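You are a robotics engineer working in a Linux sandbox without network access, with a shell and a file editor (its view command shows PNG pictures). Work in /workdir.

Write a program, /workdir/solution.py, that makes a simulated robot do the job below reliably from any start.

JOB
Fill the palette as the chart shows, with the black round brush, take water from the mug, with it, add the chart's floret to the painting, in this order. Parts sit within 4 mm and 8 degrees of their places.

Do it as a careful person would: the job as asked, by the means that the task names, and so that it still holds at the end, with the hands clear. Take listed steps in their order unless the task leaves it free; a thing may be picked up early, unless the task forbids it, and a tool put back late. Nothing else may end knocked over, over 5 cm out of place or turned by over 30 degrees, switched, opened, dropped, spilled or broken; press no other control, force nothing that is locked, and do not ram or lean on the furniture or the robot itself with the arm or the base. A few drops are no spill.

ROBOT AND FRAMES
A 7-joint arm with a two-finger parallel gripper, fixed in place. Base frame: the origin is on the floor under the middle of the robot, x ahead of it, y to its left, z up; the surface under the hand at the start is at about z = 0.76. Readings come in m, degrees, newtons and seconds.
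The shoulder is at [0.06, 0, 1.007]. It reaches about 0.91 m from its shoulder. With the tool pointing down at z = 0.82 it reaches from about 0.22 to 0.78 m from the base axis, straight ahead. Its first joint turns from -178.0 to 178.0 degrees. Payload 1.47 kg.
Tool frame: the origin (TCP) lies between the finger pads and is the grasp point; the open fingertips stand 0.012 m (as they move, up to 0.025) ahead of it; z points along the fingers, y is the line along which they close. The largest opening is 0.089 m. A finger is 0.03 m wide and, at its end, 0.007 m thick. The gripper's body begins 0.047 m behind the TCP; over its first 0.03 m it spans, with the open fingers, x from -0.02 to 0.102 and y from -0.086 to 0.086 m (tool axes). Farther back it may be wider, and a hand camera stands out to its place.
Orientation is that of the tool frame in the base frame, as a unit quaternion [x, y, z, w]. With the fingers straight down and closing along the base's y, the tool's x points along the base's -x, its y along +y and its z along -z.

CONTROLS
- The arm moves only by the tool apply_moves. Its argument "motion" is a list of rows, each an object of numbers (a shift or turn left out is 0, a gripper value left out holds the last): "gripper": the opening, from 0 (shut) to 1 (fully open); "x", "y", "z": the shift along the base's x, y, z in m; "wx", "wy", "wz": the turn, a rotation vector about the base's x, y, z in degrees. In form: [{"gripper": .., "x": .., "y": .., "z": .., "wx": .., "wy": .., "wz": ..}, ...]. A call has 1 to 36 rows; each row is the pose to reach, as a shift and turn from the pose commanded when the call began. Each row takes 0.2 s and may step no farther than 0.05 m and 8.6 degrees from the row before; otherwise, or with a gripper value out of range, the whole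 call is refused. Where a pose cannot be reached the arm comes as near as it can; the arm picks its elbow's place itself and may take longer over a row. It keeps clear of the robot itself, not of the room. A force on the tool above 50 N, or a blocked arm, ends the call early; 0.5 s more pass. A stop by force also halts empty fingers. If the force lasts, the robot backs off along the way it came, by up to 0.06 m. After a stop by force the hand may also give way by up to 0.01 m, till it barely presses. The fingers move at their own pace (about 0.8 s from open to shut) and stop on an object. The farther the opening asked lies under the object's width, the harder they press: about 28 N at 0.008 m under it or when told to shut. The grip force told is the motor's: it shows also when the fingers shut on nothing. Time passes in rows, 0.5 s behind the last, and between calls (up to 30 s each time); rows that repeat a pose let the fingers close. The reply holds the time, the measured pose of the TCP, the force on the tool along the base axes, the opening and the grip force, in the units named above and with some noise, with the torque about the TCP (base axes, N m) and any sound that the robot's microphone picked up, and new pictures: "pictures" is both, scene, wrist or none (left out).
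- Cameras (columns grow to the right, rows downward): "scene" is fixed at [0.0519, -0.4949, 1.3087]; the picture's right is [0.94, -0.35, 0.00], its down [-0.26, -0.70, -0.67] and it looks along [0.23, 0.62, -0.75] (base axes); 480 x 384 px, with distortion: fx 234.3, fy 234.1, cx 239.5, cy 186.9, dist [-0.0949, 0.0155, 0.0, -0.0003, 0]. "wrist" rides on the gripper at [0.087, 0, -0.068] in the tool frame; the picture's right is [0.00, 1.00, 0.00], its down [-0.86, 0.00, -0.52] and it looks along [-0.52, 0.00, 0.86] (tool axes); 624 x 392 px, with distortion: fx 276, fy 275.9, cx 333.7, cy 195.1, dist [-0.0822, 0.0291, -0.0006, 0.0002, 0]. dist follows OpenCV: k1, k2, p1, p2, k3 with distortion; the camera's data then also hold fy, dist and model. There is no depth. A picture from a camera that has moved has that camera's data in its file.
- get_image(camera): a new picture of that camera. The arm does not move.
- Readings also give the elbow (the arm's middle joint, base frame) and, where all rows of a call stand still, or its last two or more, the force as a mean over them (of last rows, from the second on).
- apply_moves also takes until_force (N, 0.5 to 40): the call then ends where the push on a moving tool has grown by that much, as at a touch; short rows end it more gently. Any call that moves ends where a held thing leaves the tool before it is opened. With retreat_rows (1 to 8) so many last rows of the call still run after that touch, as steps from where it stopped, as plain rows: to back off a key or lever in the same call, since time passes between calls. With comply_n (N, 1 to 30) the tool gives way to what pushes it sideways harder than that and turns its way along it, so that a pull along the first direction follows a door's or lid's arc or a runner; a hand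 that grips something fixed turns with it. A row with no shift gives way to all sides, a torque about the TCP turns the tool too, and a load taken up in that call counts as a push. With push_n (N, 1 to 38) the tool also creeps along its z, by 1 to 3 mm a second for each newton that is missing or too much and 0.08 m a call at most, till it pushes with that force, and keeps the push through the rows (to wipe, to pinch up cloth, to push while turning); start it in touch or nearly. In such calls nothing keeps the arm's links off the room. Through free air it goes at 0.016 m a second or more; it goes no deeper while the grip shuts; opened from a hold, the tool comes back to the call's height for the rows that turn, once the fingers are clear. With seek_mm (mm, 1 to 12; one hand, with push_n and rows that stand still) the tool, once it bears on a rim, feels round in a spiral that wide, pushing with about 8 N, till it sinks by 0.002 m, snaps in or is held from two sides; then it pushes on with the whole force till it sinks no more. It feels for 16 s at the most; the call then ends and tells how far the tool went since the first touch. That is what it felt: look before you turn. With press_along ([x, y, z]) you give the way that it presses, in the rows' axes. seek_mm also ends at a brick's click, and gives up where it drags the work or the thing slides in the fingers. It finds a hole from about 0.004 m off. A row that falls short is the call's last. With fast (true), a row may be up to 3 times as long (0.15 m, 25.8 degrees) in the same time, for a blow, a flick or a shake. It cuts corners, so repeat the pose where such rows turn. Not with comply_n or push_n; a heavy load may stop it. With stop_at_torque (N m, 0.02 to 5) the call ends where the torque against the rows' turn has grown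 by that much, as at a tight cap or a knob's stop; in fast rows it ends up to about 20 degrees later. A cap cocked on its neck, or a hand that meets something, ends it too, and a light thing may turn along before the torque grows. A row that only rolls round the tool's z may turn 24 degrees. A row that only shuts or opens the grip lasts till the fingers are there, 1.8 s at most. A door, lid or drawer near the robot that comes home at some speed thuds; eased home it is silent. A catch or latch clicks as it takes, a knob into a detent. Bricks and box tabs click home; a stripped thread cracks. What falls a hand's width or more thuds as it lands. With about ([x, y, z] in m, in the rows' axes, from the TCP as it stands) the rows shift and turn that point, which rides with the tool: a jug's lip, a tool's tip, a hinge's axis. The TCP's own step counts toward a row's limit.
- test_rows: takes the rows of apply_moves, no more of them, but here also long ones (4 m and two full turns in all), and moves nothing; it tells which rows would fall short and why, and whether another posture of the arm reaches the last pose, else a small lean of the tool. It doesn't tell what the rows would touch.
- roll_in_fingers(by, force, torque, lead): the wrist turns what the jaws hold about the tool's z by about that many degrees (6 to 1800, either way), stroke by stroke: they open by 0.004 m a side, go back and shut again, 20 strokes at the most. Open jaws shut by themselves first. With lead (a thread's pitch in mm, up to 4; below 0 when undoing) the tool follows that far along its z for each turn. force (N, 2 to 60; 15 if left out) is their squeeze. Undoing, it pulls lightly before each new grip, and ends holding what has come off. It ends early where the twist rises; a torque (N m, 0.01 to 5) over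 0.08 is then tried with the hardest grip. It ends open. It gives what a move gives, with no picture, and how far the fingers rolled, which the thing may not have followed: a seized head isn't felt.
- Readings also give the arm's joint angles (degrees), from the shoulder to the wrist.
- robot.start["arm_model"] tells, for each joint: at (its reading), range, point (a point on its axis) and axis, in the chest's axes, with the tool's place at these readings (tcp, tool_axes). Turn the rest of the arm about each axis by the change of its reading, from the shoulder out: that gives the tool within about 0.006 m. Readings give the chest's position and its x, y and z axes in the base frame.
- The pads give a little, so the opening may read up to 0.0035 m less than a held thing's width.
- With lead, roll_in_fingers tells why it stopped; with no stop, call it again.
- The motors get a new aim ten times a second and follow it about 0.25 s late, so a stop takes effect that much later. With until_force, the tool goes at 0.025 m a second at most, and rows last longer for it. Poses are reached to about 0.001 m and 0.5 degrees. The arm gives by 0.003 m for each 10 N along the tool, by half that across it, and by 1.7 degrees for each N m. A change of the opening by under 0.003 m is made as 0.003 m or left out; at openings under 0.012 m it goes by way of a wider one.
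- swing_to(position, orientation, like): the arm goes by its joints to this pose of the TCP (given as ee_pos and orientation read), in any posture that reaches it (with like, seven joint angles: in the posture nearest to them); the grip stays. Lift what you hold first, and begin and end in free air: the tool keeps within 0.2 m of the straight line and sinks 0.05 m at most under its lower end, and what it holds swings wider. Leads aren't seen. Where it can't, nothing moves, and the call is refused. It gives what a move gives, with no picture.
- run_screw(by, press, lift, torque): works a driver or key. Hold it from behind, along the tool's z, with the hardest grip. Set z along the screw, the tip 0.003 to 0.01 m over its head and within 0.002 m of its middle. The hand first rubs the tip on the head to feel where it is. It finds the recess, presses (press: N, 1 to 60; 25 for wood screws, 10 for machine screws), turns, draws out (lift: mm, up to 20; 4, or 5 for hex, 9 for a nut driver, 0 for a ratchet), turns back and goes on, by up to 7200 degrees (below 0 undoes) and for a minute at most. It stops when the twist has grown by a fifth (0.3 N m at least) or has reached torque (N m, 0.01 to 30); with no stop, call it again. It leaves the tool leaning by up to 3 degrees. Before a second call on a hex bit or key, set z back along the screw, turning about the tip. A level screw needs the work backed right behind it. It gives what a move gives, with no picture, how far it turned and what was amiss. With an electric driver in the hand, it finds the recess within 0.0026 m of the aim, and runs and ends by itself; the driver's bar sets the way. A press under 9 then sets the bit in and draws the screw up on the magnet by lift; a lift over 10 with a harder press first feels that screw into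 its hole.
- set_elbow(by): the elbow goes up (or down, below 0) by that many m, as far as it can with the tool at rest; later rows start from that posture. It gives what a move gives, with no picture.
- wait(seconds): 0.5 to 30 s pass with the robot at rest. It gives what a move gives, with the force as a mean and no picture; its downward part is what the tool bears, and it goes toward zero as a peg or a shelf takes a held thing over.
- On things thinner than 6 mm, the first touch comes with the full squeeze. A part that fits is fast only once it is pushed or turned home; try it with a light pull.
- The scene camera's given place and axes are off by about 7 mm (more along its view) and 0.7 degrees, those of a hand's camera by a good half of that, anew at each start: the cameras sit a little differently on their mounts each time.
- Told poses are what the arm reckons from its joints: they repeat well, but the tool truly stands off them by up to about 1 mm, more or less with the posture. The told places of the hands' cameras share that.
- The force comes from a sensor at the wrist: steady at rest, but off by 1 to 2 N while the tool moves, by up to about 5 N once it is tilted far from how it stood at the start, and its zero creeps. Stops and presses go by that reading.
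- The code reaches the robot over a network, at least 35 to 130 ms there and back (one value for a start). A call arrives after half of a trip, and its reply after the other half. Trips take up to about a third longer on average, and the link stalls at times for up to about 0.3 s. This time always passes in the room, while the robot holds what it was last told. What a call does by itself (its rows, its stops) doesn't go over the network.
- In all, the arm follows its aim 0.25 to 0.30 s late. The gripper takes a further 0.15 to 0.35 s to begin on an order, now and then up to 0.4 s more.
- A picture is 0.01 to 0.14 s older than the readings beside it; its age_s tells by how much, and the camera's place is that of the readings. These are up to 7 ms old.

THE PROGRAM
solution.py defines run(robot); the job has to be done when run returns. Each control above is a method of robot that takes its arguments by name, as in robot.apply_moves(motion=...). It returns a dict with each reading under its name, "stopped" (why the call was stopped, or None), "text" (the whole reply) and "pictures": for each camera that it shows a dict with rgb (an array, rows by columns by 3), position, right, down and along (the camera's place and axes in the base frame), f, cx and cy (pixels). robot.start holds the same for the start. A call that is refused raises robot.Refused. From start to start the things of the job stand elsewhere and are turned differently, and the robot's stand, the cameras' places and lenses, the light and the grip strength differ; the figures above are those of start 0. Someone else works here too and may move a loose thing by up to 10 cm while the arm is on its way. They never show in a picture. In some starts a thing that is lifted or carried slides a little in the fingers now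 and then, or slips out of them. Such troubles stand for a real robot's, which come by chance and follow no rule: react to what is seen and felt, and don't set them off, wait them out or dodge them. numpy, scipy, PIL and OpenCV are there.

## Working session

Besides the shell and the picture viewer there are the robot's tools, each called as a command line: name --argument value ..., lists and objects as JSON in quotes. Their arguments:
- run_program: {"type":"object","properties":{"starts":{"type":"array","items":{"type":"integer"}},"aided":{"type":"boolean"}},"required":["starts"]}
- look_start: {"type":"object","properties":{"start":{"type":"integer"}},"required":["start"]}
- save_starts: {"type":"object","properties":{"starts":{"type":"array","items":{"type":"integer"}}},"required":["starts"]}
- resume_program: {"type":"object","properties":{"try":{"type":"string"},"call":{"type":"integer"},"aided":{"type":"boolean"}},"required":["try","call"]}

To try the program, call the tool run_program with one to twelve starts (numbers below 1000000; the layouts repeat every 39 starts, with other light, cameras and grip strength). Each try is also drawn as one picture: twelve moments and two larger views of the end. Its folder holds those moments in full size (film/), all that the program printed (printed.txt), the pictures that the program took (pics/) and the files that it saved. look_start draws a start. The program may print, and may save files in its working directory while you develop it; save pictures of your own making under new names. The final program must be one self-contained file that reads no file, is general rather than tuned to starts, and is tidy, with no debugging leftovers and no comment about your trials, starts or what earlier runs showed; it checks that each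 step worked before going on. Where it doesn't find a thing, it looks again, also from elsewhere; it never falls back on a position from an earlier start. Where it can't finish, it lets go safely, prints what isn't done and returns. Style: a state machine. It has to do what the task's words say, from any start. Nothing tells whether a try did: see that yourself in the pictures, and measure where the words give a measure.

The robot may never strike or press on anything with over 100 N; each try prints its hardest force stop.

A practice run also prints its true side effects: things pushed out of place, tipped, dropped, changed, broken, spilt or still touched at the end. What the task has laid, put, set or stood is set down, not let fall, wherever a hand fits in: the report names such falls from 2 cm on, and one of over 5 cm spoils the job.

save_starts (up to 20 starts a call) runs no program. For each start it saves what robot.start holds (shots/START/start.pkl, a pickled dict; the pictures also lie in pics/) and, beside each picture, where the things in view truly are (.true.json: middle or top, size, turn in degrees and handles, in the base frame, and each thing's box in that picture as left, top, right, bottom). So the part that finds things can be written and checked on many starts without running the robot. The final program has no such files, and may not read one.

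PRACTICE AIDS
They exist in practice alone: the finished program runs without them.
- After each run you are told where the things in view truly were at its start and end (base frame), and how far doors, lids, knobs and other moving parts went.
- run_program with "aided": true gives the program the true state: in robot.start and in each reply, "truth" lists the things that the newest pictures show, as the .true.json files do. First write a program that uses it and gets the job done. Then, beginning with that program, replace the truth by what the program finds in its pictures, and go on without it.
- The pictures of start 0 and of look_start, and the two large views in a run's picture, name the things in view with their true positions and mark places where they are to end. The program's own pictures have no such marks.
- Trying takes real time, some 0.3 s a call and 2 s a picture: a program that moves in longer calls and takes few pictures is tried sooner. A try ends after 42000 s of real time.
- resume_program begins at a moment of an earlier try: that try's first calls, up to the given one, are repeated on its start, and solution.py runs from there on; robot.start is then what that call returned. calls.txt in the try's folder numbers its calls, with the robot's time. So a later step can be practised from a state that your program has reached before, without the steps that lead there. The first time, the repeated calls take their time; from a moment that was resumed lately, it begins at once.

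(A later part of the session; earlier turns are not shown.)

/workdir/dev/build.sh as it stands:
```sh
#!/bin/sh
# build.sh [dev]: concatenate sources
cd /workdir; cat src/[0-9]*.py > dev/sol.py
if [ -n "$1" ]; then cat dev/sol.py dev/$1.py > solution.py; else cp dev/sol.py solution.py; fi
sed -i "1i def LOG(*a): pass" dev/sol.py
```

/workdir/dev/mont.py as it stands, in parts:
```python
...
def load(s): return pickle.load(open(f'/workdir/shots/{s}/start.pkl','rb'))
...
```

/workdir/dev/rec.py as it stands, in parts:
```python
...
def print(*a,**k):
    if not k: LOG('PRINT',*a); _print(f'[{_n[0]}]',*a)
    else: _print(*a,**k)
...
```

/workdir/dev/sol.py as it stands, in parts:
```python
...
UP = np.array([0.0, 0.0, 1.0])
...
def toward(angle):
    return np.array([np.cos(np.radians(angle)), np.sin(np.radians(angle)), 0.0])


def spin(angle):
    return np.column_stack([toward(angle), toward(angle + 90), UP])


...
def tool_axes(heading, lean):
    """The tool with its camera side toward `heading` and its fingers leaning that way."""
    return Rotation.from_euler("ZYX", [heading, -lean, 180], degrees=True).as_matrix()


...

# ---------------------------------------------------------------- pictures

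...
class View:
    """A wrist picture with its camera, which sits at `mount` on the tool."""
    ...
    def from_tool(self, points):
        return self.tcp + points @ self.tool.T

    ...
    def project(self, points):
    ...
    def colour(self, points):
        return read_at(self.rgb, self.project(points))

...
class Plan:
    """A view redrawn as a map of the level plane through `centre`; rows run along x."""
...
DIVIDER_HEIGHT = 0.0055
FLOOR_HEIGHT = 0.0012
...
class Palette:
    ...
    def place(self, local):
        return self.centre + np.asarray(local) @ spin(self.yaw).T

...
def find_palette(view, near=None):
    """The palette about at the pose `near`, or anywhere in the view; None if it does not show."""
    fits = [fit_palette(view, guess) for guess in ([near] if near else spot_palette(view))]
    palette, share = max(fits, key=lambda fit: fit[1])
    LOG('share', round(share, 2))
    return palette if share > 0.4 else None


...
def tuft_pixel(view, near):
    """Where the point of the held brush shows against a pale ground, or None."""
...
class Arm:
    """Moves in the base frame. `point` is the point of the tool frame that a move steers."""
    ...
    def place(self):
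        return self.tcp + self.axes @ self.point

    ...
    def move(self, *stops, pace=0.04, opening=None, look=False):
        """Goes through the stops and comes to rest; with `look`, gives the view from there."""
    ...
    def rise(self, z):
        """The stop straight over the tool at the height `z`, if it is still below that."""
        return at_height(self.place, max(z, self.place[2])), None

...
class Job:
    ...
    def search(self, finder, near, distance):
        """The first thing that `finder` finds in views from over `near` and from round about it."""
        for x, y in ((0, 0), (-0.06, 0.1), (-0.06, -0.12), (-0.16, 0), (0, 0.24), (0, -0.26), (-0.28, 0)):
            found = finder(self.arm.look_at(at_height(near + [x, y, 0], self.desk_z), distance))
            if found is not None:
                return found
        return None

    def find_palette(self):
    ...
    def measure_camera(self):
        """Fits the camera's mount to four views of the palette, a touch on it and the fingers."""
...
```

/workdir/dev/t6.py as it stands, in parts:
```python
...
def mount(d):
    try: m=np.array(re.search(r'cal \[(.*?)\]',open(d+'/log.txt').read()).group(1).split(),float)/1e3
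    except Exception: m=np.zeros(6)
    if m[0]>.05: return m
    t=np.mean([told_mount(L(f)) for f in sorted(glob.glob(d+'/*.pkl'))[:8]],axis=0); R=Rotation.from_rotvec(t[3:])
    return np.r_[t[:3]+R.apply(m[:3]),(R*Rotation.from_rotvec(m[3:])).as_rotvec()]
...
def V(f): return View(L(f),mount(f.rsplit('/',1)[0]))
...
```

View /workdir/v/a.png

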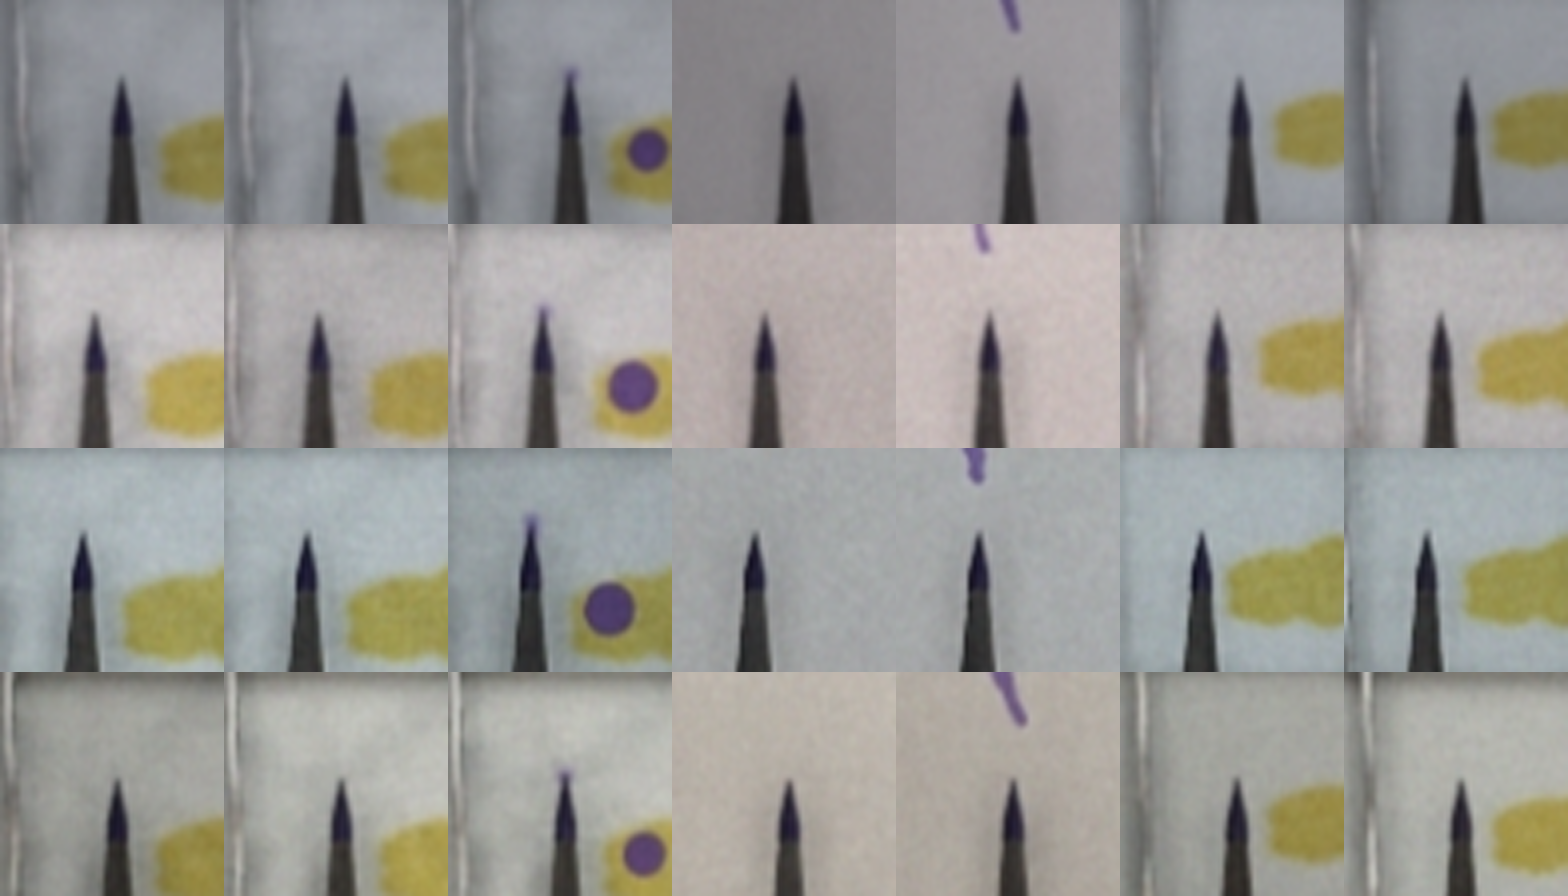

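```bash
cd /workdir && cat dev/exp1.py; for s in 9 10; do grep -h "cal \|seated\|sheet" runs/017_start$s/log.txt | sed -n '1p;13,15p'; done; ls runs/017_start9 | tail -32 | tr '\n' ' '; sed -n 226,232p runs/017_start9/calls.txt | cut -c1-200
```

```text
import pickle
def LOG(*a): pass
np.set_printoptions(suppress=True,precision=1,linewidth=170)
def run(robot):
    log=open('log.txt','w')
    arm=Arm(robot); tip=np.array([.0733,0,.1307]); arm.point=tip
    cmd=[arm.tcp.copy(),arm.axes.copy()]
    def go(stops,pace,track=True,hold=1):
        if track: m=arm.tcp,arm.axes; arm.tcp,arm.axes=cmd
        poses=arm._path(stops,pace); poses+=poses[-1:]*hold
        assert len(poses)<=36
        cmd[:]=[cmd[0]+poses[-1][0]-arm.tcp, Rotation.from_matrix(poses[-1][1]@arm.axes.T@cmd[1]).as_matrix()]
        arm._run(poses)
        return (arm.place-stops[-1][0])*1e3
    Y=-14; C=np.array([.7496,.1467,.76989]); ax=tool_axes(Y,0)
    for i,(track,pace,turn) in enumerate([(1,.0012,0),(1,.003,0),(1,.006,0),(0,.003,0),(1,.003,1),(1,.0012,1),(1,.012,0),(1,.006,1)]):
        foot=C+spin(Y)@[-.07+.028*(i//3),.036-.036*(i%3),0]
        print(track,pace,turn,file=log)
        if i:
            A=tool_axes(-11,0); mug=np.array([.7225,-.072,.89]); face=np.array([.528,.058,.7700])
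            go([(at_height(arm.place,.89),None),(mug,A),(mug+[.015,0,-.073],A),(mug,A)],.02)
            go([(at_height(face,.89),A),(face+.02*UP,A)],.03)
            go([(face + spin(-11) @ [x, 0, z], None) for x, z in ((0.007, 0.004), (0.004, -0.003), (-0.007, -0.003), (-0.007, 0.004))]*2,.004)
            go([(face+.03*UP,A)],.03)
        for a in FAN:
            yaw=Y+a; ax=tool_axes(Y+a*turn,0)
            P=lambda r,z:(foot+r*toward(yaw)+z*UP,ax)
            e0=go([(at_height(arm.place,.79),None),P(-.009,.03)],.03,track)
            e1=go([P(.03,.006),P(.018,.004)],.005,track)
            e2=go([P(.012,-.002),P(0,-.002),P(0,.005)],pace,track)
            print('  ',e0,e1,e2,arm.reply['joint angles'][:3],file=log,flush=True)
    arm.move(arm.rise(.82))
    arm.move((C+spin(Y)@[-.09,0,.04],tool_axes(Y,0)))
    for k,side in enumerate((-.075,.075)):
        arm.look_at(C+spin(Y)@[-.09,side,0],.23,Y)
        pickle.dump(arm.reply,open(f'{k}.pkl','wb'))
[5,19] cal [  87.87    1.34  -70.59 -432.17 -423.44 1523.97] [524.32  52.59 765.49] -10.763795779570286 0.00043054944943641404 0.7654893791336294
[53,191] seated [-0.38  0.51  0.  ] [526.67  54.13 765.18]
[55,196] sheet [749.33  48.33 768.68] -14.0 [713.33  68.33 768.68] 0.04780167361086848
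[76,236] sheet [749.11  46.86 768.68] -10.0 [716.11  60.86 768.68] 0.05162363799656123
[5,19] cal [  85.86    3.48  -70.29 -429.48 -420.27 1533.96] [523.98 102.33 765.28] -10.959294482705962 0.00033145094533505086 0.765586672726637
[46,173] seated [-0.   -0.01  0.  ] [528.04 102.9  765.38]
[48,175] sheet [749.23  97.41 768.88] -14.0 [713.23 118.41 768.88] 0.04729693436154187
[69,212] sheet [748.32  95.66 768.88] -14.0 [715.32 112.66 768.88] 0.05080075622323445
063_wet_brush.pkl 064_wet_brush.pkl 065_load_brush.pkl 066_load_brush.pkl 067_gauge_tuft.pkl 068_gauge_tuft.pkl 069_gauge_tuft.pkl 070_gauge_tuft.pkl 071_gauge_tuft.pkl 072_gauge_tuft.pkl 073_gauge_tuft.pkl 074_gauge_tuft.pkl 075_gauge_tuft.pkl 076_plan_floret.pkl 077_paint_stroke.pkl 078_paint_stroke.pkl 079_paint_stroke.pkl 080_paint_stroke.pkl 081_paint_stroke.pkl 082_paint_stroke.pkl 083_paint_stroke.pkl 084_paint_stroke.pkl 085_put_brush_back.pkl 086_put_brush_back.pkl 087_find_pans.pkl calls.txt film film.png log.txt pics printed.txt solution.py 226 454.4 s apply_moves
227 456.8 s apply_moves
228 458.7 s apply_moves
229 461.5 s apply_moves
230 463.1 s apply_moves
231 464.4 s apply_moves
232 465.6 s apply_moves
```

```bash
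cd /workdir && cat > dev/exp2.py <<'E'
import pickle
def LOG(*a): pass
np.set_printoptions(suppress=True,precision=2,linewidth=170)
def run(robot):
    log=open('log.txt','w')
    arm=Arm(robot); tip=np.array([.0732,0,.1298]); arm.point=tip
    arm.mount=np.array([87.87,1.34,-70.59,-432.17,-423.44,1523.97])/1e3
    print('cal',arm.mount*1e3,file=log)
    pal=Palette(np.array([.52667,.05413,.76518]),-10.8); n=[0]
    def keep(t):
        n[0]+=1; pickle.dump(arm.reply,open(f'{n[0]:03d}_{t}.pkl','wb'))
    def stroke(foot,yaw,p,pace,t):
        ax=tool_axes(yaw,0); P=lambda r,z:(foot+r*toward(yaw)+z*UP,ax)
        arm.move(arm.rise(.79),P(.019,.025),P(.019,.005),pace=.02)
        arm.move(P(.014-p,-p),P(0,-p),pace=pace,look=True); keep(t+'_down')
        print(t,p,pace,foot*1e3,yaw,(View(arm.reply,arm.mount).from_tool(tip)-foot)*1e3,file=log,flush=True)
        arm.move(P(0,.005),P(-.009,.02),pace=.004,look=True); keep(t+'_up')
    for p,y in ((.001,.107),(.002,.048),(.003,-.011),(.004,-.07)):
        stroke(pal.place([.07,y,FLOOR_HEIGHT-DIVIDER_HEIGHT]),pal.yaw,p,.0025,'lid')
    C=np.array([.7491,.0469,.76936])
    for x,pace in ((-.06,.0025),(-.035,.001),(-.01,.007)):
        for p,y in ((.001,.03),(.002,.018),(.003,.006),(.004,-.006)):
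            stroke(C+spin(-12)@[x,y,0],-12,p,pace,'paper')
    arm.move((C+spin(-12)@[-.075,.012,.03],None),look=True); keep('all')
    e=[]
    for k in range(10):
        e.append(robot.wait(seconds=.5)['ee_pos'][2])
    print('wait',(np.array(e)-np.mean(e))*1e3,file=log)
    for rows in (1,3,8):
        e=[]
        for k in range(10):
            e.append(robot.apply_moves(motion=[{'z':0.0}]*rows)['ee_pos'][2])
        print('hold',rows,(np.array(e)-np.mean(e))*1e3,file=log)
    e=[]
    for k in range(14):
        e.append(robot.apply_moves(motion=[{'z':0.0006}]*3)['ee_pos'][2]-k*.0006)
    print('step',(np.array(e)-np.mean(e))*1e3,file=log)
    e=[]
    for k in range(14):
        e.append(robot.apply_moves(motion=[{'x':-0.002}]*3)['ee_pos'][2])
    print('xstep',(np.array(e)-np.mean(e))*1e3,file=log,flush=True)
E
sh dev/build.sh exp2
```

```text
(no output)
```

resume_program --try "017_start9" --call 228

```text
start 9: the program ran to its end; ended at 677 s after 117 calls; force stops 0; side effects: none; picture: runs/018_start9/film.png
truly, at the start (base frame, m): lemon yellow paint pan middle [0.527, 0.207, 0.764], turned -90.0 degrees; yellow ochre paint pan middle [0.497, -0.184, 0.764], turned -85.0 degrees; orange paint pan middle [0.433, -0.177, 0.764], turned -75.0 degrees; scarlet paint pan middle [0.571, 0.26, 0.764], turned -98.0 degrees; rose paint pan middle [0.514, -0.112, 0.764], turned -87.0 degrees; violet paint pan middle [0.604, 0.216, 0.764], turned -79.0 degrees; ultramarine paint pan middle [0.564, -0.175, 0.764], turned -96.0 degrees; turquoise paint pan middle [0.439, 0.271, 0.764], turned -69.0 degrees; sap green paint pan middle [0.582, -0.122, 0.764], turned -79.0 degrees; burnt sienna paint pan middle [0.43, 0.222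, 0.764], turned -129.0 degrees; blue grey paint pan middle [0.493, 0.255, 0.764], turned -94.0 degrees; lamp black paint pan middle [0.442, -0.115, 0.764], turned -87.0 degrees; black round brush middle [0.705, -0.006, 0.774], turned -57.0 degrees; marbled mug middle [0.738, -0.178, 0.812], turned -107.0 degrees; begun flower painting middle [0.75, 0.047, 0.769], its own corners [[0.678, 0.125, 0.769], [0.651, 0.009, 0.769], [0.821, -0.031, 0.769], [0.848, 0.085, 0.769]], 100% lying open; eraser middle [0.53, 0.32, 0.766], turned -20.0 degrees
truly, at the end (base frame, m): lemon yellow paint pan middle [0.564, 0.145, 0.766], turned -101.0 degrees; yellow ochre paint pan middle [0.557, 0.108, 0.766], turned -101.0 degrees; orange paint pan middle [0.549, 0.069, 0.766], turned -100.0 degrees; scarlet paint pan middle [0.542, 0.032, 0.766], turned -101.0 degrees; rose paint pan middle [0.536, -0.007, 0.766], turned -101.0 degrees; violet paint pan middle [0.529, -0.044, 0.766], turned -101.0 degrees; ultramarine paint pan middle [0.525, 0.153, 0.766], turned -101.0 degrees; turquoise paint pan middle [0.518, 0.115, 0.766], turned -101.0 degrees; sap green paint pan middle [0.511, 0.077, 0.766], turned -101.0 degrees; burnt sienna paint pan middle [0.504, 0.04, 0.766], turned -101.0 degrees; blue grey paint pan middle [0.497, 0.001, 0.766], turned -101.0 degrees; lamp black paint pan middle [0.49, -0.036, 0.766], turned -101.0 degrees; black round brush middle [0.588, 0.088, 0.897], turned -115.0 degrees; marbled mug middle [0.738, -0.178, 0.812], turned -107.0 degrees; begun flower painting middle [0.75, 0.048, 0.769], its own corners [[0.676, 0.124, 0.769], [0.652, 0.008, 0.769], [0.824, -0.028, 0.769], [0.848, 0.089, 0.769]], 100% lying open; brush tuft middle [0.645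, 0.076, 0.816], turned to 0.1 degrees (shut 0.0, open 75.0)
truly, parts that move: palette lid turns from 0 (shut) to 180 (open) degrees: 180 at the start, 180 to 180 on the way, 180 at the end; brush tuft turns from 0 (shut) to 75 (open) degrees: 0 at the start, -6.8 to 0.1 on the way, 0.1 at the end
```

```bash
cd /workdir && cat runs/018_start9/log.txt; cat > dev/g2.py <<'E'
from t6 import *
d=sys.argv[1]
cr=lambda f,y:cv2.resize(cv2.getRectSubPix(V(f).rgb.astype(np.uint8),(40,60),(330.,y))[...,::-1],None,fx=4,fy=4,interpolation=cv2.INTER_CUBIC)
g=lambda p:sorted(glob.glob(d+'/*'+p+'.pkl'))
r1=np.hstack([cr(f,55.) for f in g('lid_down')]+[cr(f,35.) for f in g('lid_up')])
r2=np.hstack([cr(f,55.) for f in g('paper_down')[:8]])
v=V(g('all')[0]); p=Plan(v,np.array([.725,.065,.7694]),(0.04,0.04),0.08/479); im=p.rgb[::-1,::-1,::-1].astype(np.uint8)[:480]
cv2.imwrite('v/a.png',np.hstack([np.vstack([r1,r2]),im]))
E
python3 dev/g2.py runs/018_start9
```

```text
cal [  87.87    1.34  -70.59 -432.17 -423.44 1523.97]
lid 0.001 0.0025 [615.48 146.12 760.88] -10.8 [-0.33  0.2  -0.91]
lid 0.002 0.0025 [604.42  88.16 760.88] -10.8 [-0.1   0.2  -1.58]
lid 0.003 0.0025 [593.37  30.21 760.88] -10.8 [ 0.29  1.1  -2.79]
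lid 0.004 0.0025 [582.31 -27.75 760.88] -10.8 [ 0.35 -0.25 -3.99]
paper 0.001 0.0025 [696.65  88.72 769.36] -12 [-0.35  0.2  -1.37]
paper 0.002 0.0025 [694.15  76.98 769.36] -12 [ 0.29 -0.   -2.01]
paper 0.003 0.0025 [691.66  65.24 769.36] -12 [ 0.58 -0.06 -2.81]
paper 0.004 0.0025 [689.16  53.51 769.36] -12 [ 0.28 -0.23 -3.91]
paper 0.001 0.001 [721.1   83.52 769.36] -12 [ 0.54  0.06 -1.21]
paper 0.002 0.001 [718.61  71.78 769.36] -12 [-0.41  0.44 -2.47]
paper 0.003 0.001 [716.11  60.05 769.36] -12 [-0.12  0.77 -3.07]
paper 0.004 0.001 [713.62  48.31 769.36] -12 [ 0.48 -0.06 -3.07]
paper 0.001 0.007 [745.56  78.32 769.36] -12 [ 0.84 -0.07 -0.77]
paper 0.002 0.007 [743.06  66.59 769.36] -12 [-0.66  0.13 -2.35]
paper 0.003 0.007 [740.57  54.85 769.36] -12 [-0.56  0.17 -3.55]
paper 0.004 0.007 [738.07  43.11 769.36] -12 [ 0.32 -0.23 -3.82]
wait [-0. -0. -0. -0. -0. -0. -0. -0. -0. -0.]
hold 1 [-0. -0. -0. -0. -0. -0. -0. -0. -0. -0.]
hold 3 [-0. -0. -0. -0. -0. -0. -0. -0. -0. -0.]
hold 8 [-0. -0. -0. -0. -0. -0. -0. -0. -0. -0.]
step [-0.09  0.21 -0.49  0.01  0.31 -0.39  0.11  0.61 -0.09  0.21 -0.59  0.01  0.41 -0.29]
xstep [ 0.52  0.42  0.12  0.22  0.02 -0.08  0.02 -0.18 -0.28  0.12 -0.18 -0.08 -0.18 -0.48]
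```

View /workdir/v/a.png

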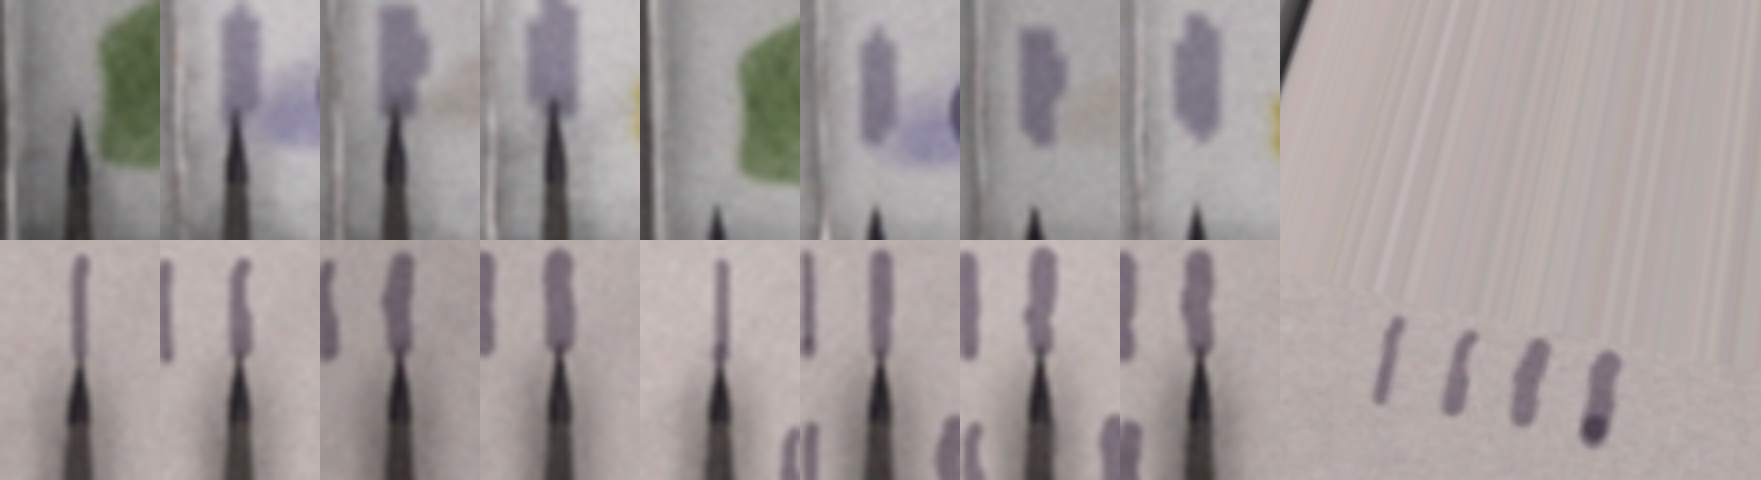

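```bash
cd /workdir
cat > dev/exp3.py <<'E'
import pickle,re,glob
def LOG(*a): pass
np.set_printoptions(suppress=True,precision=2,linewidth=170)
def run(robot):
    log=open('log.txt','w')
    cx=robot.start['pictures']['wrist']['cx']
    d=min(glob.glob('/workdir/runs/017_*'),key=lambda d:abs(pickle.load(open(sorted(glob.glob(d+'/*.pkl'))[0],'rb'))['pictures']['wrist']['cx']-cx)) if 0 else None
    P0=PARAMS[min(PARAMS,key=lambda k:abs(k-cx))]
    arm=Arm(robot); tip=np.array(P0['tip'])/1e3; arm.point=tip
    arm.mount=np.array(P0['cal'])/1e3
    print('cal',arm.mount*1e3,file=log); print('tip',tip*1e3,file=log)
    C=np.array(P0['foot'])/1e3; n=[0]; print('foot',C*1e3,file=log,flush=True)
    def keep(t):
        n[0]+=1; pickle.dump(arm.reply,open(f'{n[0]:03d}_{t}.pkl','wb'))
    for k,(a,slant) in enumerate(((42,0),(14,.6),(-14,1.2))):
        yaw=-14+a; ax=tool_axes(-14+a/2,0); P=lambda r,z:(C+r*toward(yaw)+z*UP,ax)
        arm.move(arm.rise(.79),P(.014,.025),P(.014,.012),pace=.02,look=True); keep(f's{k}')
        for h in np.arange(.003,-.0031,-.00075):
            arm.move(P(.014+slant*h,h),pace=.003,look=True); keep(f's{k}')
        for r in (.008,.004,0):
            arm.move(P(r,-.002),pace=.0025,look=True); keep(f's{k}')
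        arm.move(P(0,.005),P(-.009,.02),pace=.003,look=True); keep(f's{k}')
E
python3 - <<'E'
import re,glob,pickle
P={}
for s in (6,9,10,11,12):
    d=f'/workdir/runs/017_start{s}'; t=open(d+'/log.txt').read()
    g=lambda k:[float(x) for x in re.search(k+r' \[(.*?)\]',t).group(1).split()]
    P[float(pickle.load(open(sorted(glob.glob(d+'/*.pkl'))[0],'rb'))['pictures']['wrist']['cx'])]={k:g(k) for k in ('cal','tip','foot')}
open('/workdir/dev/exp3.py','a').write('PARAMS='+repr(P)+'\n'); print(list(P))
E
sh dev/build.sh exp3
```

```text
[333.7]
```

resume_program --try "017_start9" --call 228

```text
start 9: the program ran to its end; ended at 522 s after 42 calls; force stops 0; side effects: none; picture: runs/019_start9/film.png
truly, at the start (base frame, m): lemon yellow paint pan middle [0.527, 0.207, 0.764], turned -90.0 degrees; yellow ochre paint pan middle [0.497, -0.184, 0.764], turned -85.0 degrees; orange paint pan middle [0.433, -0.177, 0.764], turned -75.0 degrees; scarlet paint pan middle [0.571, 0.26, 0.764], turned -98.0 degrees; rose paint pan middle [0.514, -0.112, 0.764], turned -87.0 degrees; violet paint pan middle [0.604, 0.216, 0.764], turned -79.0 degrees; ultramarine paint pan middle [0.564, -0.175, 0.764], turned -96.0 degrees; turquoise paint pan middle [0.439, 0.271, 0.764], turned -69.0 degrees; sap green paint pan middle [0.582, -0.122, 0.764], turned -79.0 degrees; burnt sienna paint pan middle [0.43, 0.222, 0.764], turned -129.0 degrees; blue grey paint pan middle [0.493, 0.255, 0.764], turned -94.0 degrees; lamp black paint pan middle [0.442, -0.115, 0.764], turned -87.0 degrees; black round brush middle [0.705, -0.006, 0.774], turned -57.0 degrees; marbled mug middle [0.738, -0.178, 0.812], turned -107.0 degrees; begun flower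 painting middle [0.75, 0.047, 0.769], its own corners [[0.678, 0.125, 0.769], [0.651, 0.009, 0.769], [0.821, -0.031, 0.769], [0.848, 0.085, 0.769]], 100% lying open; eraser middle [0.53, 0.32, 0.766], turned -20.0 degrees
truly, at the end (base frame, m): lemon yellow paint pan middle [0.564, 0.145, 0.766], turned -101.0 degrees; yellow ochre paint pan middle [0.557, 0.108, 0.766], turned -101.0 degrees; orange paint pan middle [0.549, 0.069, 0.766], turned -100.0 degrees; scarlet paint pan middle [0.542, 0.032, 0.766], turned -101.0 degrees; rose paint pan middle [0.536, -0.007, 0.766], turned -101.0 degrees; violet paint pan middle [0.529, -0.044, 0.766], turned -101.0 degrees; ultramarine paint pan middle [0.525, 0.153, 0.766], turned -101.0 degrees; turquoise paint pan middle [0.518, 0.115, 0.766], turned -101.0 degrees; sap green paint pan middle [0.511, 0.077, 0.766], turned -101.0 degrees; burnt sienna paint pan middle [0.504, 0.04, 0.766], turned -101.0 degrees; blue grey paint pan middle [0.497, 0.001, 0.766], turned -101.0 degrees; lamp black paint pan middle [0.49, -0.036, 0.766], turned -101.0 degrees; black round brush middle [0.699, 0.091, 0.88], turned -112.0 degrees; marbled mug middle [0.738, -0.178, 0.812], turned -107.0 degrees; begun flower painting middle [0.75, 0.048, 0.769], its own corners [[0.676, 0.124, 0.769], [0.652, 0.008, 0.769], [0.824, -0.028, 0.769], [0.848, 0.089, 0.769]], 100% lying open; brush tuft middle [0.754, 0.069, 0.799], turned to 0.0 degrees (shut 0.0, open 75.0)
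truly, parts that move: brush tuft turns from 0 (shut) to 75 (open) degrees: 0 at the start, -1 to 0.9 on the way, 0 at the end
```

resume_program --try "017_start10" --call 202

```text
start 10: the program ran to its end; ended at 479 s after 42 calls; force stops 0; side effects: none; picture: runs/020_start10/film.png
truly, at the start (base frame, m): lemon yellow paint pan middle [0.506, 0.255, 0.764], turned -93.0 degrees; yellow ochre paint pan middle [0.511, -0.127, 0.764], turned -101.0 degrees; orange paint pan middle [0.463, -0.123, 0.764], turned -101.0 degrees; scarlet paint pan middle [0.571, 0.315, 0.764], turned -96.0 degrees; rose paint pan middle [0.521, -0.083, 0.764], turned -94.0 degrees; violet paint pan middle [0.582, 0.26, 0.764], turned -81.0 degrees; ultramarine paint pan middle [0.581, -0.108, 0.764], turned -97.0 degrees; turquoise paint pan middle [0.44, 0.317, 0.764], turned -98.0 degrees; sap green paint pan middle [0.585, -0.064, 0.764], turned -114.0 degrees; burnt sienna paint pan middle [0.454, 0.273, 0.764], turned -65.0 degrees; blue grey paint pan middle [0.524, 0.298, 0.764], turned -95.0 degrees; lamp black paint pan middle [0.446, -0.062, 0.764], turned -91.0 degrees; black round brush middle [0.705, 0.044, 0.774], turned -57.0 degrees; marbled mug middle [0.73, -0.125, 0.812], turned -98.0 degrees; begun flower painting middle [0.75, 0.097, 0.769], its own corners [[0.678, 0.175, 0.769], [0.651, 0.059, 0.769], [0.821, 0.019, 0.769], [0.848, 0.135, 0.769]], 100% lying open; blotting cloth middle [0.538, -0.287, 0.763], its own corners [[0.446, -0.208, 0.763], [0.458, -0.375, 0.763], [0.625, -0.364, 0.766], [0.613, -0.198, 0.763]], 100% lying open
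truly, at the end (base frame, m): lemon yellow paint pan middle [0.563, 0.196, 0.766], turned -100.0 degrees; yellow ochre paint pan middle [0.555, 0.156, 0.766], turned -100.0 degrees; orange paint pan middle [0.548, 0.116, 0.768], turned -100.0 degrees; scarlet paint pan middle [0.542, 0.078, 0.768], turned -100.0 degrees; rose paint pan middle [0.535, 0.039, 0.77], turned -100.0 degrees; violet paint pan middle [0.528, 0.003, 0.77], turned -102.0 degrees; ultramarine paint pan middle [0.499, -0.135, 0.764], turned -97.0 degrees; turquoise paint pan middle [0.518, 0.163, 0.768], turned -100.0 degrees; sap green paint pan middle [0.511, 0.125, 0.768], turned -100.0 degrees; burnt sienna paint pan middle [0.506, 0.086, 0.77], turned -101.0 degrees; blue grey paint pan middle [0.497, 0.048, 0.77], turned -101.0 degrees; lamp black paint pan middle [0.491, 0.01, 0.77], turned -101.0 degrees; black round brush middle [0.699, 0.091, 0.877], turned -122.0 degrees; marbled mug middle [0.73, -0.125, 0.812], turned -98.0 degrees; begun flower painting middle [0.75, 0.097, 0.769], its own corners [[0.679, 0.175, 0.769], [0.651, 0.06, 0.769], [0.821, 0.019, 0.769], [0.849, 0.134, 0.769]], 100% lying open; brush tuft middle [0.753, 0.07, 0.796], turned to 0.0 degrees (shut 0.0, open 75.0)
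truly, parts that move: palette lid turns from 0 (shut) to 180 (open) degrees: 180 at the start, 180 to 180 on the way, 180 at the end; brush tuft turns from 0 (shut) to 75 (open) degrees: 0 at the start, -6.7 to 3.5 on the way, 0 at the end; pad cover turns from 0 (shut) to 184 (open) degrees: -0 at the start, -0 to -0 on the way, -0 at the end
```

resume_program --try "017_start12" --call 196

```text
start 12: the program ran to its end; ended at 459 s after 42 calls; force stops 0; side effects: none; picture: runs/021_start12/film.png
truly, at the start (base frame, m): lemon yellow paint pan middle [0.55, 0.226, 0.764], turned -81.0 degrees; yellow ochre paint pan middle [0.564, -0.167, 0.764], turned -88.0 degrees; orange paint pan middle [0.477, -0.18, 0.764], turned -63.0 degrees; scarlet paint pan middle [0.62, 0.271, 0.764], turned -94.0 degrees; rose paint pan middle [0.57, -0.123, 0.764], turned -89.0 degrees; violet paint pan middle [0.615, 0.233, 0.764], turned -102.0 degrees; ultramarine paint pan middle [0.641, -0.158, 0.764], turned -84.0 degrees; turquoise paint pan middle [0.491, 0.276, 0.764], turned -83.0 degrees; sap green paint pan middle [0.644, -0.115, 0.764], turned -95.0 degrees; burnt sienna paint pan middle [0.495, 0.208, 0.764], turned -92.0 degrees; blue grey paint pan middle [0.559, 0.265, 0.764], turned -92.0 degrees; lamp black paint pan middle [0.479, -0.125, 0.764], turned -112.0 degrees; black round brush middle [0.755, -0.006, 0.774], turned -57.0 degrees; marbled mug middle [0.791, -0.185, 0.812], turned -94.0 degrees; begun flower painting middle [0.799, 0.047, 0.769], its own corners [[0.728, 0.125, 0.769], [0.701, 0.01, 0.769], [0.871, -0.031, 0.769], [0.898, 0.085, 0.769]], 100% lying open; blotting cloth middle [0.588, -0.337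, 0.763], its own corners [[0.496, -0.258, 0.763], [0.509, -0.425, 0.763], [0.675, -0.414, 0.766], [0.663, -0.247, 0.763]], 100% lying open
truly, at the end (base frame, m): lemon yellow paint pan middle [0.615, 0.145, 0.766], turned -101.0 degrees; yellow ochre paint pan middle [0.608, 0.108, 0.766], turned -101.0 degrees; orange paint pan middle [0.601, 0.069, 0.766], turned -101.0 degrees; scarlet paint pan middle [0.594, 0.032, 0.766], turned -101.0 degrees; rose paint pan middle [0.587, -0.007, 0.766], turned -101.0 degrees; violet paint pan middle [0.579, -0.044, 0.766], turned -101.0 degrees; ultramarine paint pan middle [0.577, 0.152, 0.766], turned -101.0 degrees; turquoise paint pan middle [0.57, 0.114, 0.766], turned -101.0 degrees; sap green paint pan middle [0.563, 0.077, 0.766], turned -101.0 degrees; burnt sienna paint pan middle [0.555, 0.039, 0.766], turned -101.0 degrees; blue grey paint pan middle [0.548, 0.001, 0.766], turned -101.0 degrees; lamp black paint pan middle [0.54, -0.036, 0.766], turned -101.0 degrees; black round brush middle [0.698, 0.091, 0.879], turned -111.0 degrees; marbled mug middle [0.791, -0.185, 0.812], turned -94.0 degrees; begun flower painting middle [0.8, 0.048, 0.769], its own corners [[0.727, 0.125, 0.769], [0.701, 0.009, 0.769], [0.872, -0.029, 0.769], [0.898, 0.087, 0.769]], 100% lying open; brush tuft middle [0.753, 0.07, 0.799], turned to 0.0 degrees (shut 0.0, open 75.0)
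truly, parts that move: palette lid turns from 0 (shut) to 180 (open) degrees: 180 at the start, 180 to 180 on the way, 180 at the end; brush tuft turns from 0 (shut) to 75 (open) degrees: 0 at the start, -3.5 to 1.5 on the way, 0 at the end
```

```bash
cd /workdir && cat > dev/g3.py <<'E'
from t6 import *
import matplotlib; matplotlib.use('Agg'); import matplotlib.pyplot as plt
E
python3 dev/g3.py 2>&1 | tail -1; cat > dev/g3.py <<'E'
from t6 import *
def tp(v,near,w):
    keep=v.rgb
    g=(v.rgb/np.median(v.rgb[30:80,300:360],axis=(0,1)))@np.array(w,np.float32)
    v.rgb=np.dstack([g*200]*3); p=tuft_pixel(v,near); v.rgb=keep
    return np.full(2,np.nan) if p is None else p
W=[(.5,.5,0),(0,0,1),(0,-.5,1.5),(-.4,-.4,1.8)]
R=[]
for d in sys.argv[1:]:
    t=open(d+'/log.txt').read(); g=lambda k:np.array([float(x) for x in re.search(k+r' \[(.*?)\]',t).group(1).split()])/1e3
    tip,C=g('tip'),g('foot')
    for k in range(3):
        fs=sorted(glob.glob(d+f'/*_s{k}.pkl')); vs=[V(f) for f in fs]
        print(d,k); print(' z ',np.array([(v.from_tool(tip)-C)[2]*1e3 for v in vs]).round(1))
        for w in W:
            P=np.array([tp(v,v.project(v.from_tool(tip)),w) for v in vs]); print('   ',(P[0,1]-P[:,1]).round(1))
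        p0=tp(vs[0],vs[0].project(vs[0].from_tool(tip)),W[0])
        if np.isnan(p0[0]): p0=np.array([345.,60])
        if k<2: R.append(np.hstack([cv2.resize(cv2.getRectSubPix(v.rgb.astype(np.uint8),(30,40),(float(p0[0]),float(p0[1]-4)))[...,::-1],None,fx=4,fy=4,interpolation=cv2.INTER_CUBIC) for v in vs]))
cv2.imwrite('v/a.png',np.vstack(R))
E
python3 dev/g3.py runs/019_start9 runs/020_start10 runs/021_start12
```

```text
ModuleNotFoundError: No module named 'matplotlib'
runs/019_start9 0
 z  [12.5  3.7  1.9  1.   1.2  0.4 -0.8 -2.1 -1.9 -2.9 -2.  -2.7 -2.1 19.6]
    [  0.    0.4   nan   nan -53.5   nan   nan   nan   nan   nan   nan   nan   nan   nan]
    [nan nan nan nan nan nan nan nan nan nan nan nan nan nan]
    [nan nan nan nan nan nan nan nan nan nan nan nan nan nan]
    [nan nan nan nan nan nan nan nan nan nan nan nan nan nan]
runs/019_start9 1
 z  [12.2  2.7  2.9  1.9  0.6 -0.6 -0.6 -1.6 -3.1 -3.  -1.9 -1.4 -1.4 19.4]
    [nan nan nan nan nan nan nan nan nan nan nan nan nan nan]
    [nan nan nan nan nan nan nan nan nan nan nan nan nan nan]
    [nan nan nan nan nan nan nan nan nan nan nan nan nan nan]
    [nan nan nan nan nan nan nan nan nan nan nan nan nan nan]
runs/019_start9 2
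 z  [12.   2.9  2.1  0.9  0.9  0.1 -1.2 -1.2 -2.3 -3.1 -2.7 -2.5 -1.6 20.1]
    [ 0.  52.   nan  0.4  nan  nan -0.2  0.3 35.8  nan -0.1 -0.5 -0.4 52.1]
    [ 0.   nan -0.5 -0.8  nan 51.  -0.4  0.6 -0.4 -0.1 -0.2 -1.2 -0.7 -0.9]
    [ 0.  -0.9 -0.8 -0.9 49.6  nan -0.4  0.4 -0.9 54.3 -0.2 -1.  -1.  -0.8]
    [ 0.  -1.1 -0.8 -1.1 49.4  nan -0.5  0.4 55.1 54.3  nan -1.  -0.9 -2.1]
runs/020_start10 0
 z  [12.5  2.7  2.5  2.3  1.1 -0.2 -1.4 -2.2 -2.8 -3.8 -1.9 -2.2 -2.3 20. ]
    [nan nan nan nan nan nan nan nan nan nan nan nan nan nan]
    [nan nan nan nan nan nan nan nan nan nan nan nan nan nan]
    [nan nan nan nan nan nan nan nan nan nan nan nan nan nan]
    [nan nan nan nan nan nan nan nan nan nan nan nan nan nan]
runs/020_start10 1
 z  [11.5  2.9  2.   2.   1.1  0.  -1.1 -1.1 -2.3 -3.4 -1.5 -1.8 -2.1 19.8]
    [nan nan nan nan nan nan nan nan nan nan nan nan nan nan]
    [nan nan nan nan nan nan nan nan nan nan nan nan nan nan]
    [nan nan nan nan nan nan nan nan nan nan nan nan nan nan]
    [nan nan nan nan nan nan nan nan nan nan nan nan nan nan]
runs/020_start10 2
 z  [11.6  2.9  2.8  2.   1.  -0.1 -1.2 -1.3 -2.  -3.1 -2.1 -2.5 -1.6 19.6]
    [nan nan nan nan nan nan nan nan nan nan nan nan nan nan]
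    [nan nan nan nan nan nan nan nan nan nan nan nan nan nan]
    [nan nan nan nan nan nan nan nan nan nan nan nan nan nan]
    [nan nan nan nan nan nan nan nan nan nan nan nan nan nan]
runs/021_start12 0
 z  [12.3  3.5  2.1  1.   0.6  0.5 -0.5 -1.5 -2.7 -2.4 -2.4 -1.8 -2.4 19.6]
    [ 0.   0.   0.1  0.5  0.6  0.4  2.4  5.6  8.7  8.4 19.4 25.9  nan -0.1]
    [0.  0.3 0.4 0.9 0.9 0.6 1.9 3.9 7.1 6.6 nan nan nan 0.1]
    [0.  0.6 0.7 1.1 1.2 0.8 1.9 3.  4.5 4.4 4.5 3.3 3.3 0.3]
    [0.  0.7 0.8 1.4 1.3 0.9 1.9 2.8 4.1 3.6 4.2 3.1 3.2 0.3]
runs/021_start12 1
 z  [11.8  2.8  1.5  1.6  0.8 -0.3 -0.6 -1.7 -2.7 -2.9 -2.  -2.3 -2.4 19.5]
    [nan nan nan nan nan nan nan nan nan nan nan nan nan nan]
    [nan nan nan nan nan nan nan nan nan nan nan nan nan nan]
    [ 0.  -0.3  0.1 -0.2  0.6  1.1  0.7  nan  nan  nan  3.2  nan  5.6  0.9]
    [0.  0.  nan 0.1 1.2 1.2 1.  3.1 3.7 nan 2.8 nan 3.9 0.3]
runs/021_start12 2
 z  [12.6  3.1  2.2  1.1  1.1  0.2 -0.6 -1.6 -1.7 -3.  -2.  -2.  -1.8 20.3]
    [nan nan nan nan nan nan nan nan nan nan nan nan nan nan]
    [nan nan nan nan nan nan nan nan nan nan nan nan nan nan]
    [nan nan nan nan nan nan nan nan nan nan nan nan nan nan]
    [nan nan nan nan nan nan nan nan nan nan nan nan nan nan]
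```

View /workdir/v/a.png

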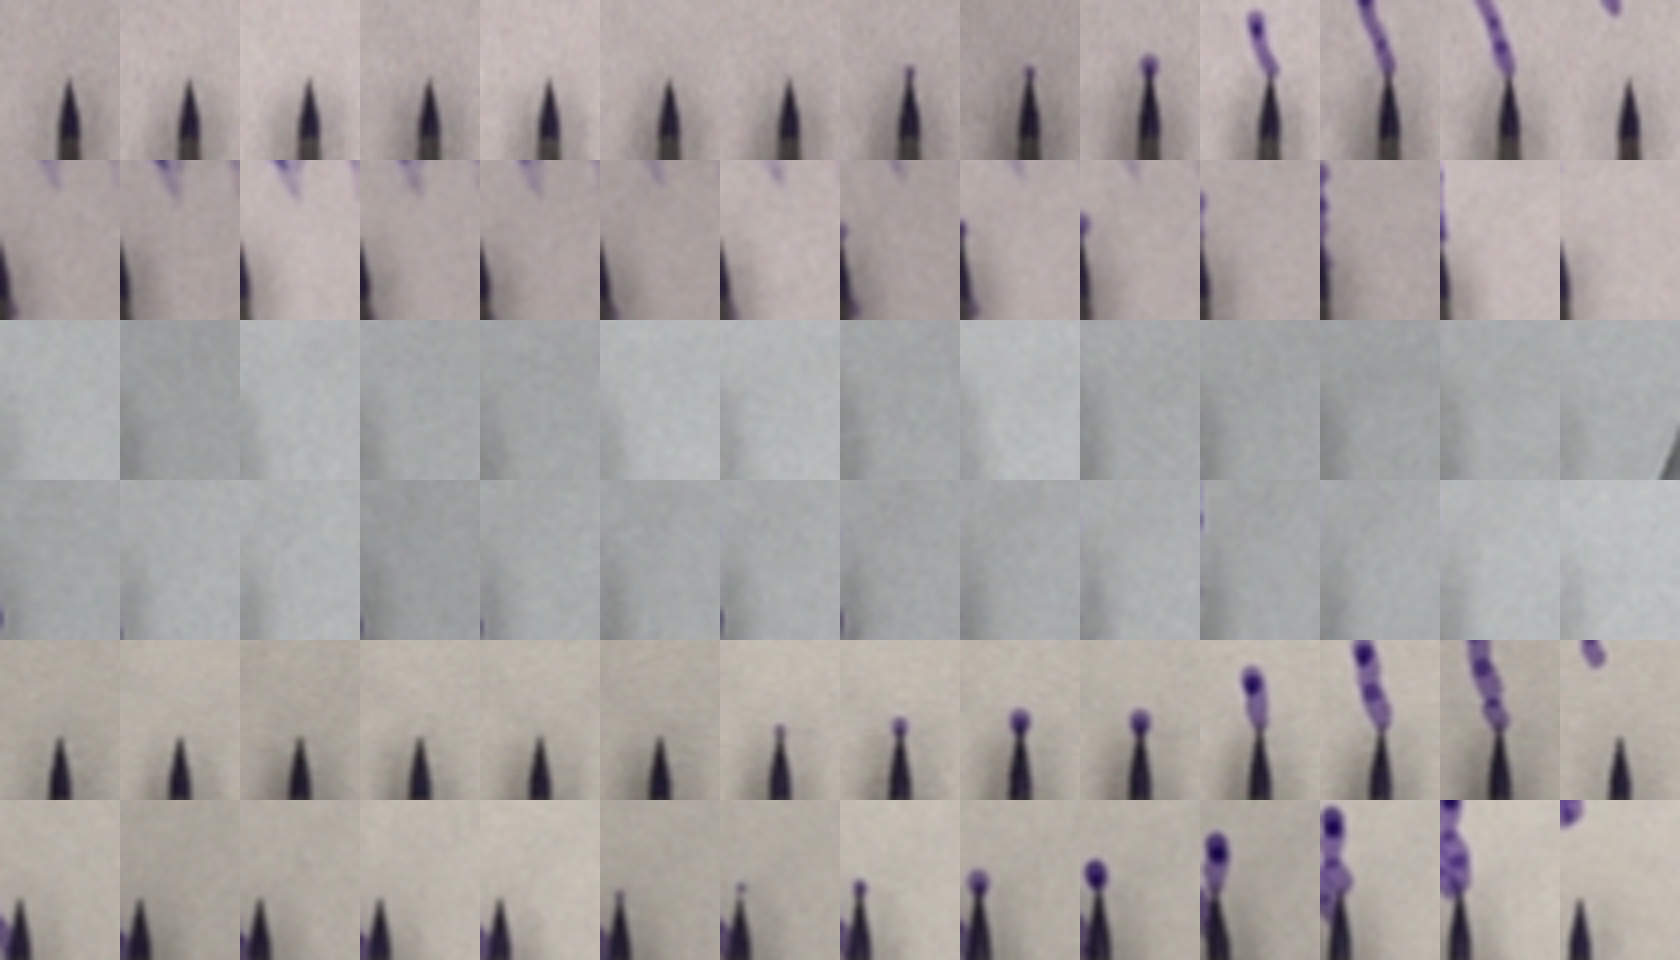

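```bash
cd /workdir
for d in runs/013_* runs/014_* runs/012_*; do echo == $d; grep -h "tuft\|tip \|dip" $d/log.txt | awk '{printf "%s %s %s %s %s| ", $1,$2,$4,($2=="tip"?$5 $6:""),""}'; echo; done 2>/dev/null | cut -c1-700
cat > dev/g4.py <<'E'
from t6 import *
ims=[]
for d in sorted(glob.glob('runs/017_*'))+['runs/014_start1','runs/014_start2']:
    v=V(sorted(glob.glob(d+'/*measure_camera.pkl'))[0]); pal=find_palette(v)
    if pal is None: continue
    x,y=np.mgrid[.14:.04:-.0006,.125:-.125:-.0006]
    ims.append(v.colour(pal.place(np.dstack([x,y,0*x-.004]))).astype(np.uint8)[...,::-1])
while len(ims)%4: ims.append(ims[0]*0)
cv2.imwrite('v/a.png',np.vstack([np.hstack(ims[i:i+4]) for i in range(0,len(ims),4)]))
E
python3 dev/g4.py
```

```text
== runs/013_start1
[51,160] tuft 54.82]  | [55,164] tuft 57.  | [59,168] tuft 57.1  | [63,172] tuft 57.34]  | 
== runs/013_start4
[51,161] tuft 43.55]  | [56,167] dip [  | [57,169] tuft 43.82]  | [60,174] tuft 43.81]  | [67,181] tip 75.75 0.09127.9 | [69,183] tuft 43.7  | [71,188] tuft 43.46]  | [73,193] tuft 43.53]  | [75,198] tuft 43.62]  | [77,203] tuft 43.79]  | 
== runs/014_start1
[60,176] tuft 55.82]  | [62,179] dip [-0.77  | [64,182] tuft 55.85]  | [66,186] tuft 55.87]  | [68,188] tip 73.78 -0.11133.25] | [68,188] PRINT the  | [70,190] tuft 56.59]  | [81,201] tip 73.4 0.18130.92] | [83,203] tuft 55.81]  | [85,205] tuft 56.28]  | [92,212] tip 73.74 -0.84131.27] | [94,214] tuft 55.89]  | [96,219] tuft 55.62]  | [98,224] tuft 57.27]  | [100,229] tuft 57.5  | [102,234] tuft 57.57]  | 
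== runs/014_start2
[54,168] tuft 58.65]  | [56,171] dip [  | [58,174] tuft 59.23]  | [60,178] tuft 59.11]  | [63,181] tip 73.35 0.19130.73] | [65,183] tuft 58.78]  | [67,188] tuft 58.2  | [69,193] tuft 58.34]  | [71,198] tuft 58.58]  | [73,203] tuft 58.58]  | 
== runs/014_start5
[52,162] tuft 50.79]  | [54,165] dip [0.3  | [56,168] tuft 50.93]  | [58,172] tuft 51.08]  | [62,176] tip 74.38 0.36129.72] | [64,178] tuft 50.63]  | [66,180] tuft 50.98]  | [74,188] tip 74.23 0.29129.86] | [76,190] tuft 50.68]  | [78,195] tuft 50.64]  | [80,200] tuft 50.58]  | [82,205] tuft 50.86]  | [84,210] tuft 51.01]  | 
== runs/014_start6

== runs/014_start7
[52,162] tuft 55.72]  | [54,165] dip [  | [56,168] tuft 56.55]  | [58,172] tuft 56.38]  | [61,175] tip 75.3 -0.51130.61] | [63,177] tuft 55.75]  | [65,179] tuft 56.25]  | [74,188] tip 74.58 -0.15130.12] | [76,190] tuft 55.49]  | [78,195] tuft 55.48]  | [80,200] tuft 55.77]  | [82,205] tuft 55.63]  | [84,210] tuft 55.72]  | 
== runs/014_start8
[63,189] tuft 50.25]  | [65,192] dip [  | [67,195] tuft 50.56]  | [69,199] tuft 50.51]  | [71,201] tip 74.14 -0.03134.15] | [71,201] PRINT the  | [73,203] tuft 50.6  | [83,213] tip 73.95 0.23132.05] | [85,215] tuft 50.33]  | [87,220] tuft 50.27]  | [89,225] tuft 50.23]  | [91,230] tuft 50.36]  | [93,235] tuft 50.45]  | 
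== runs/012_start1

== runs/012_start4
[78,201] tip 75.82 -0.02132.53] | [79,202] tuft 36.85]  | 
```

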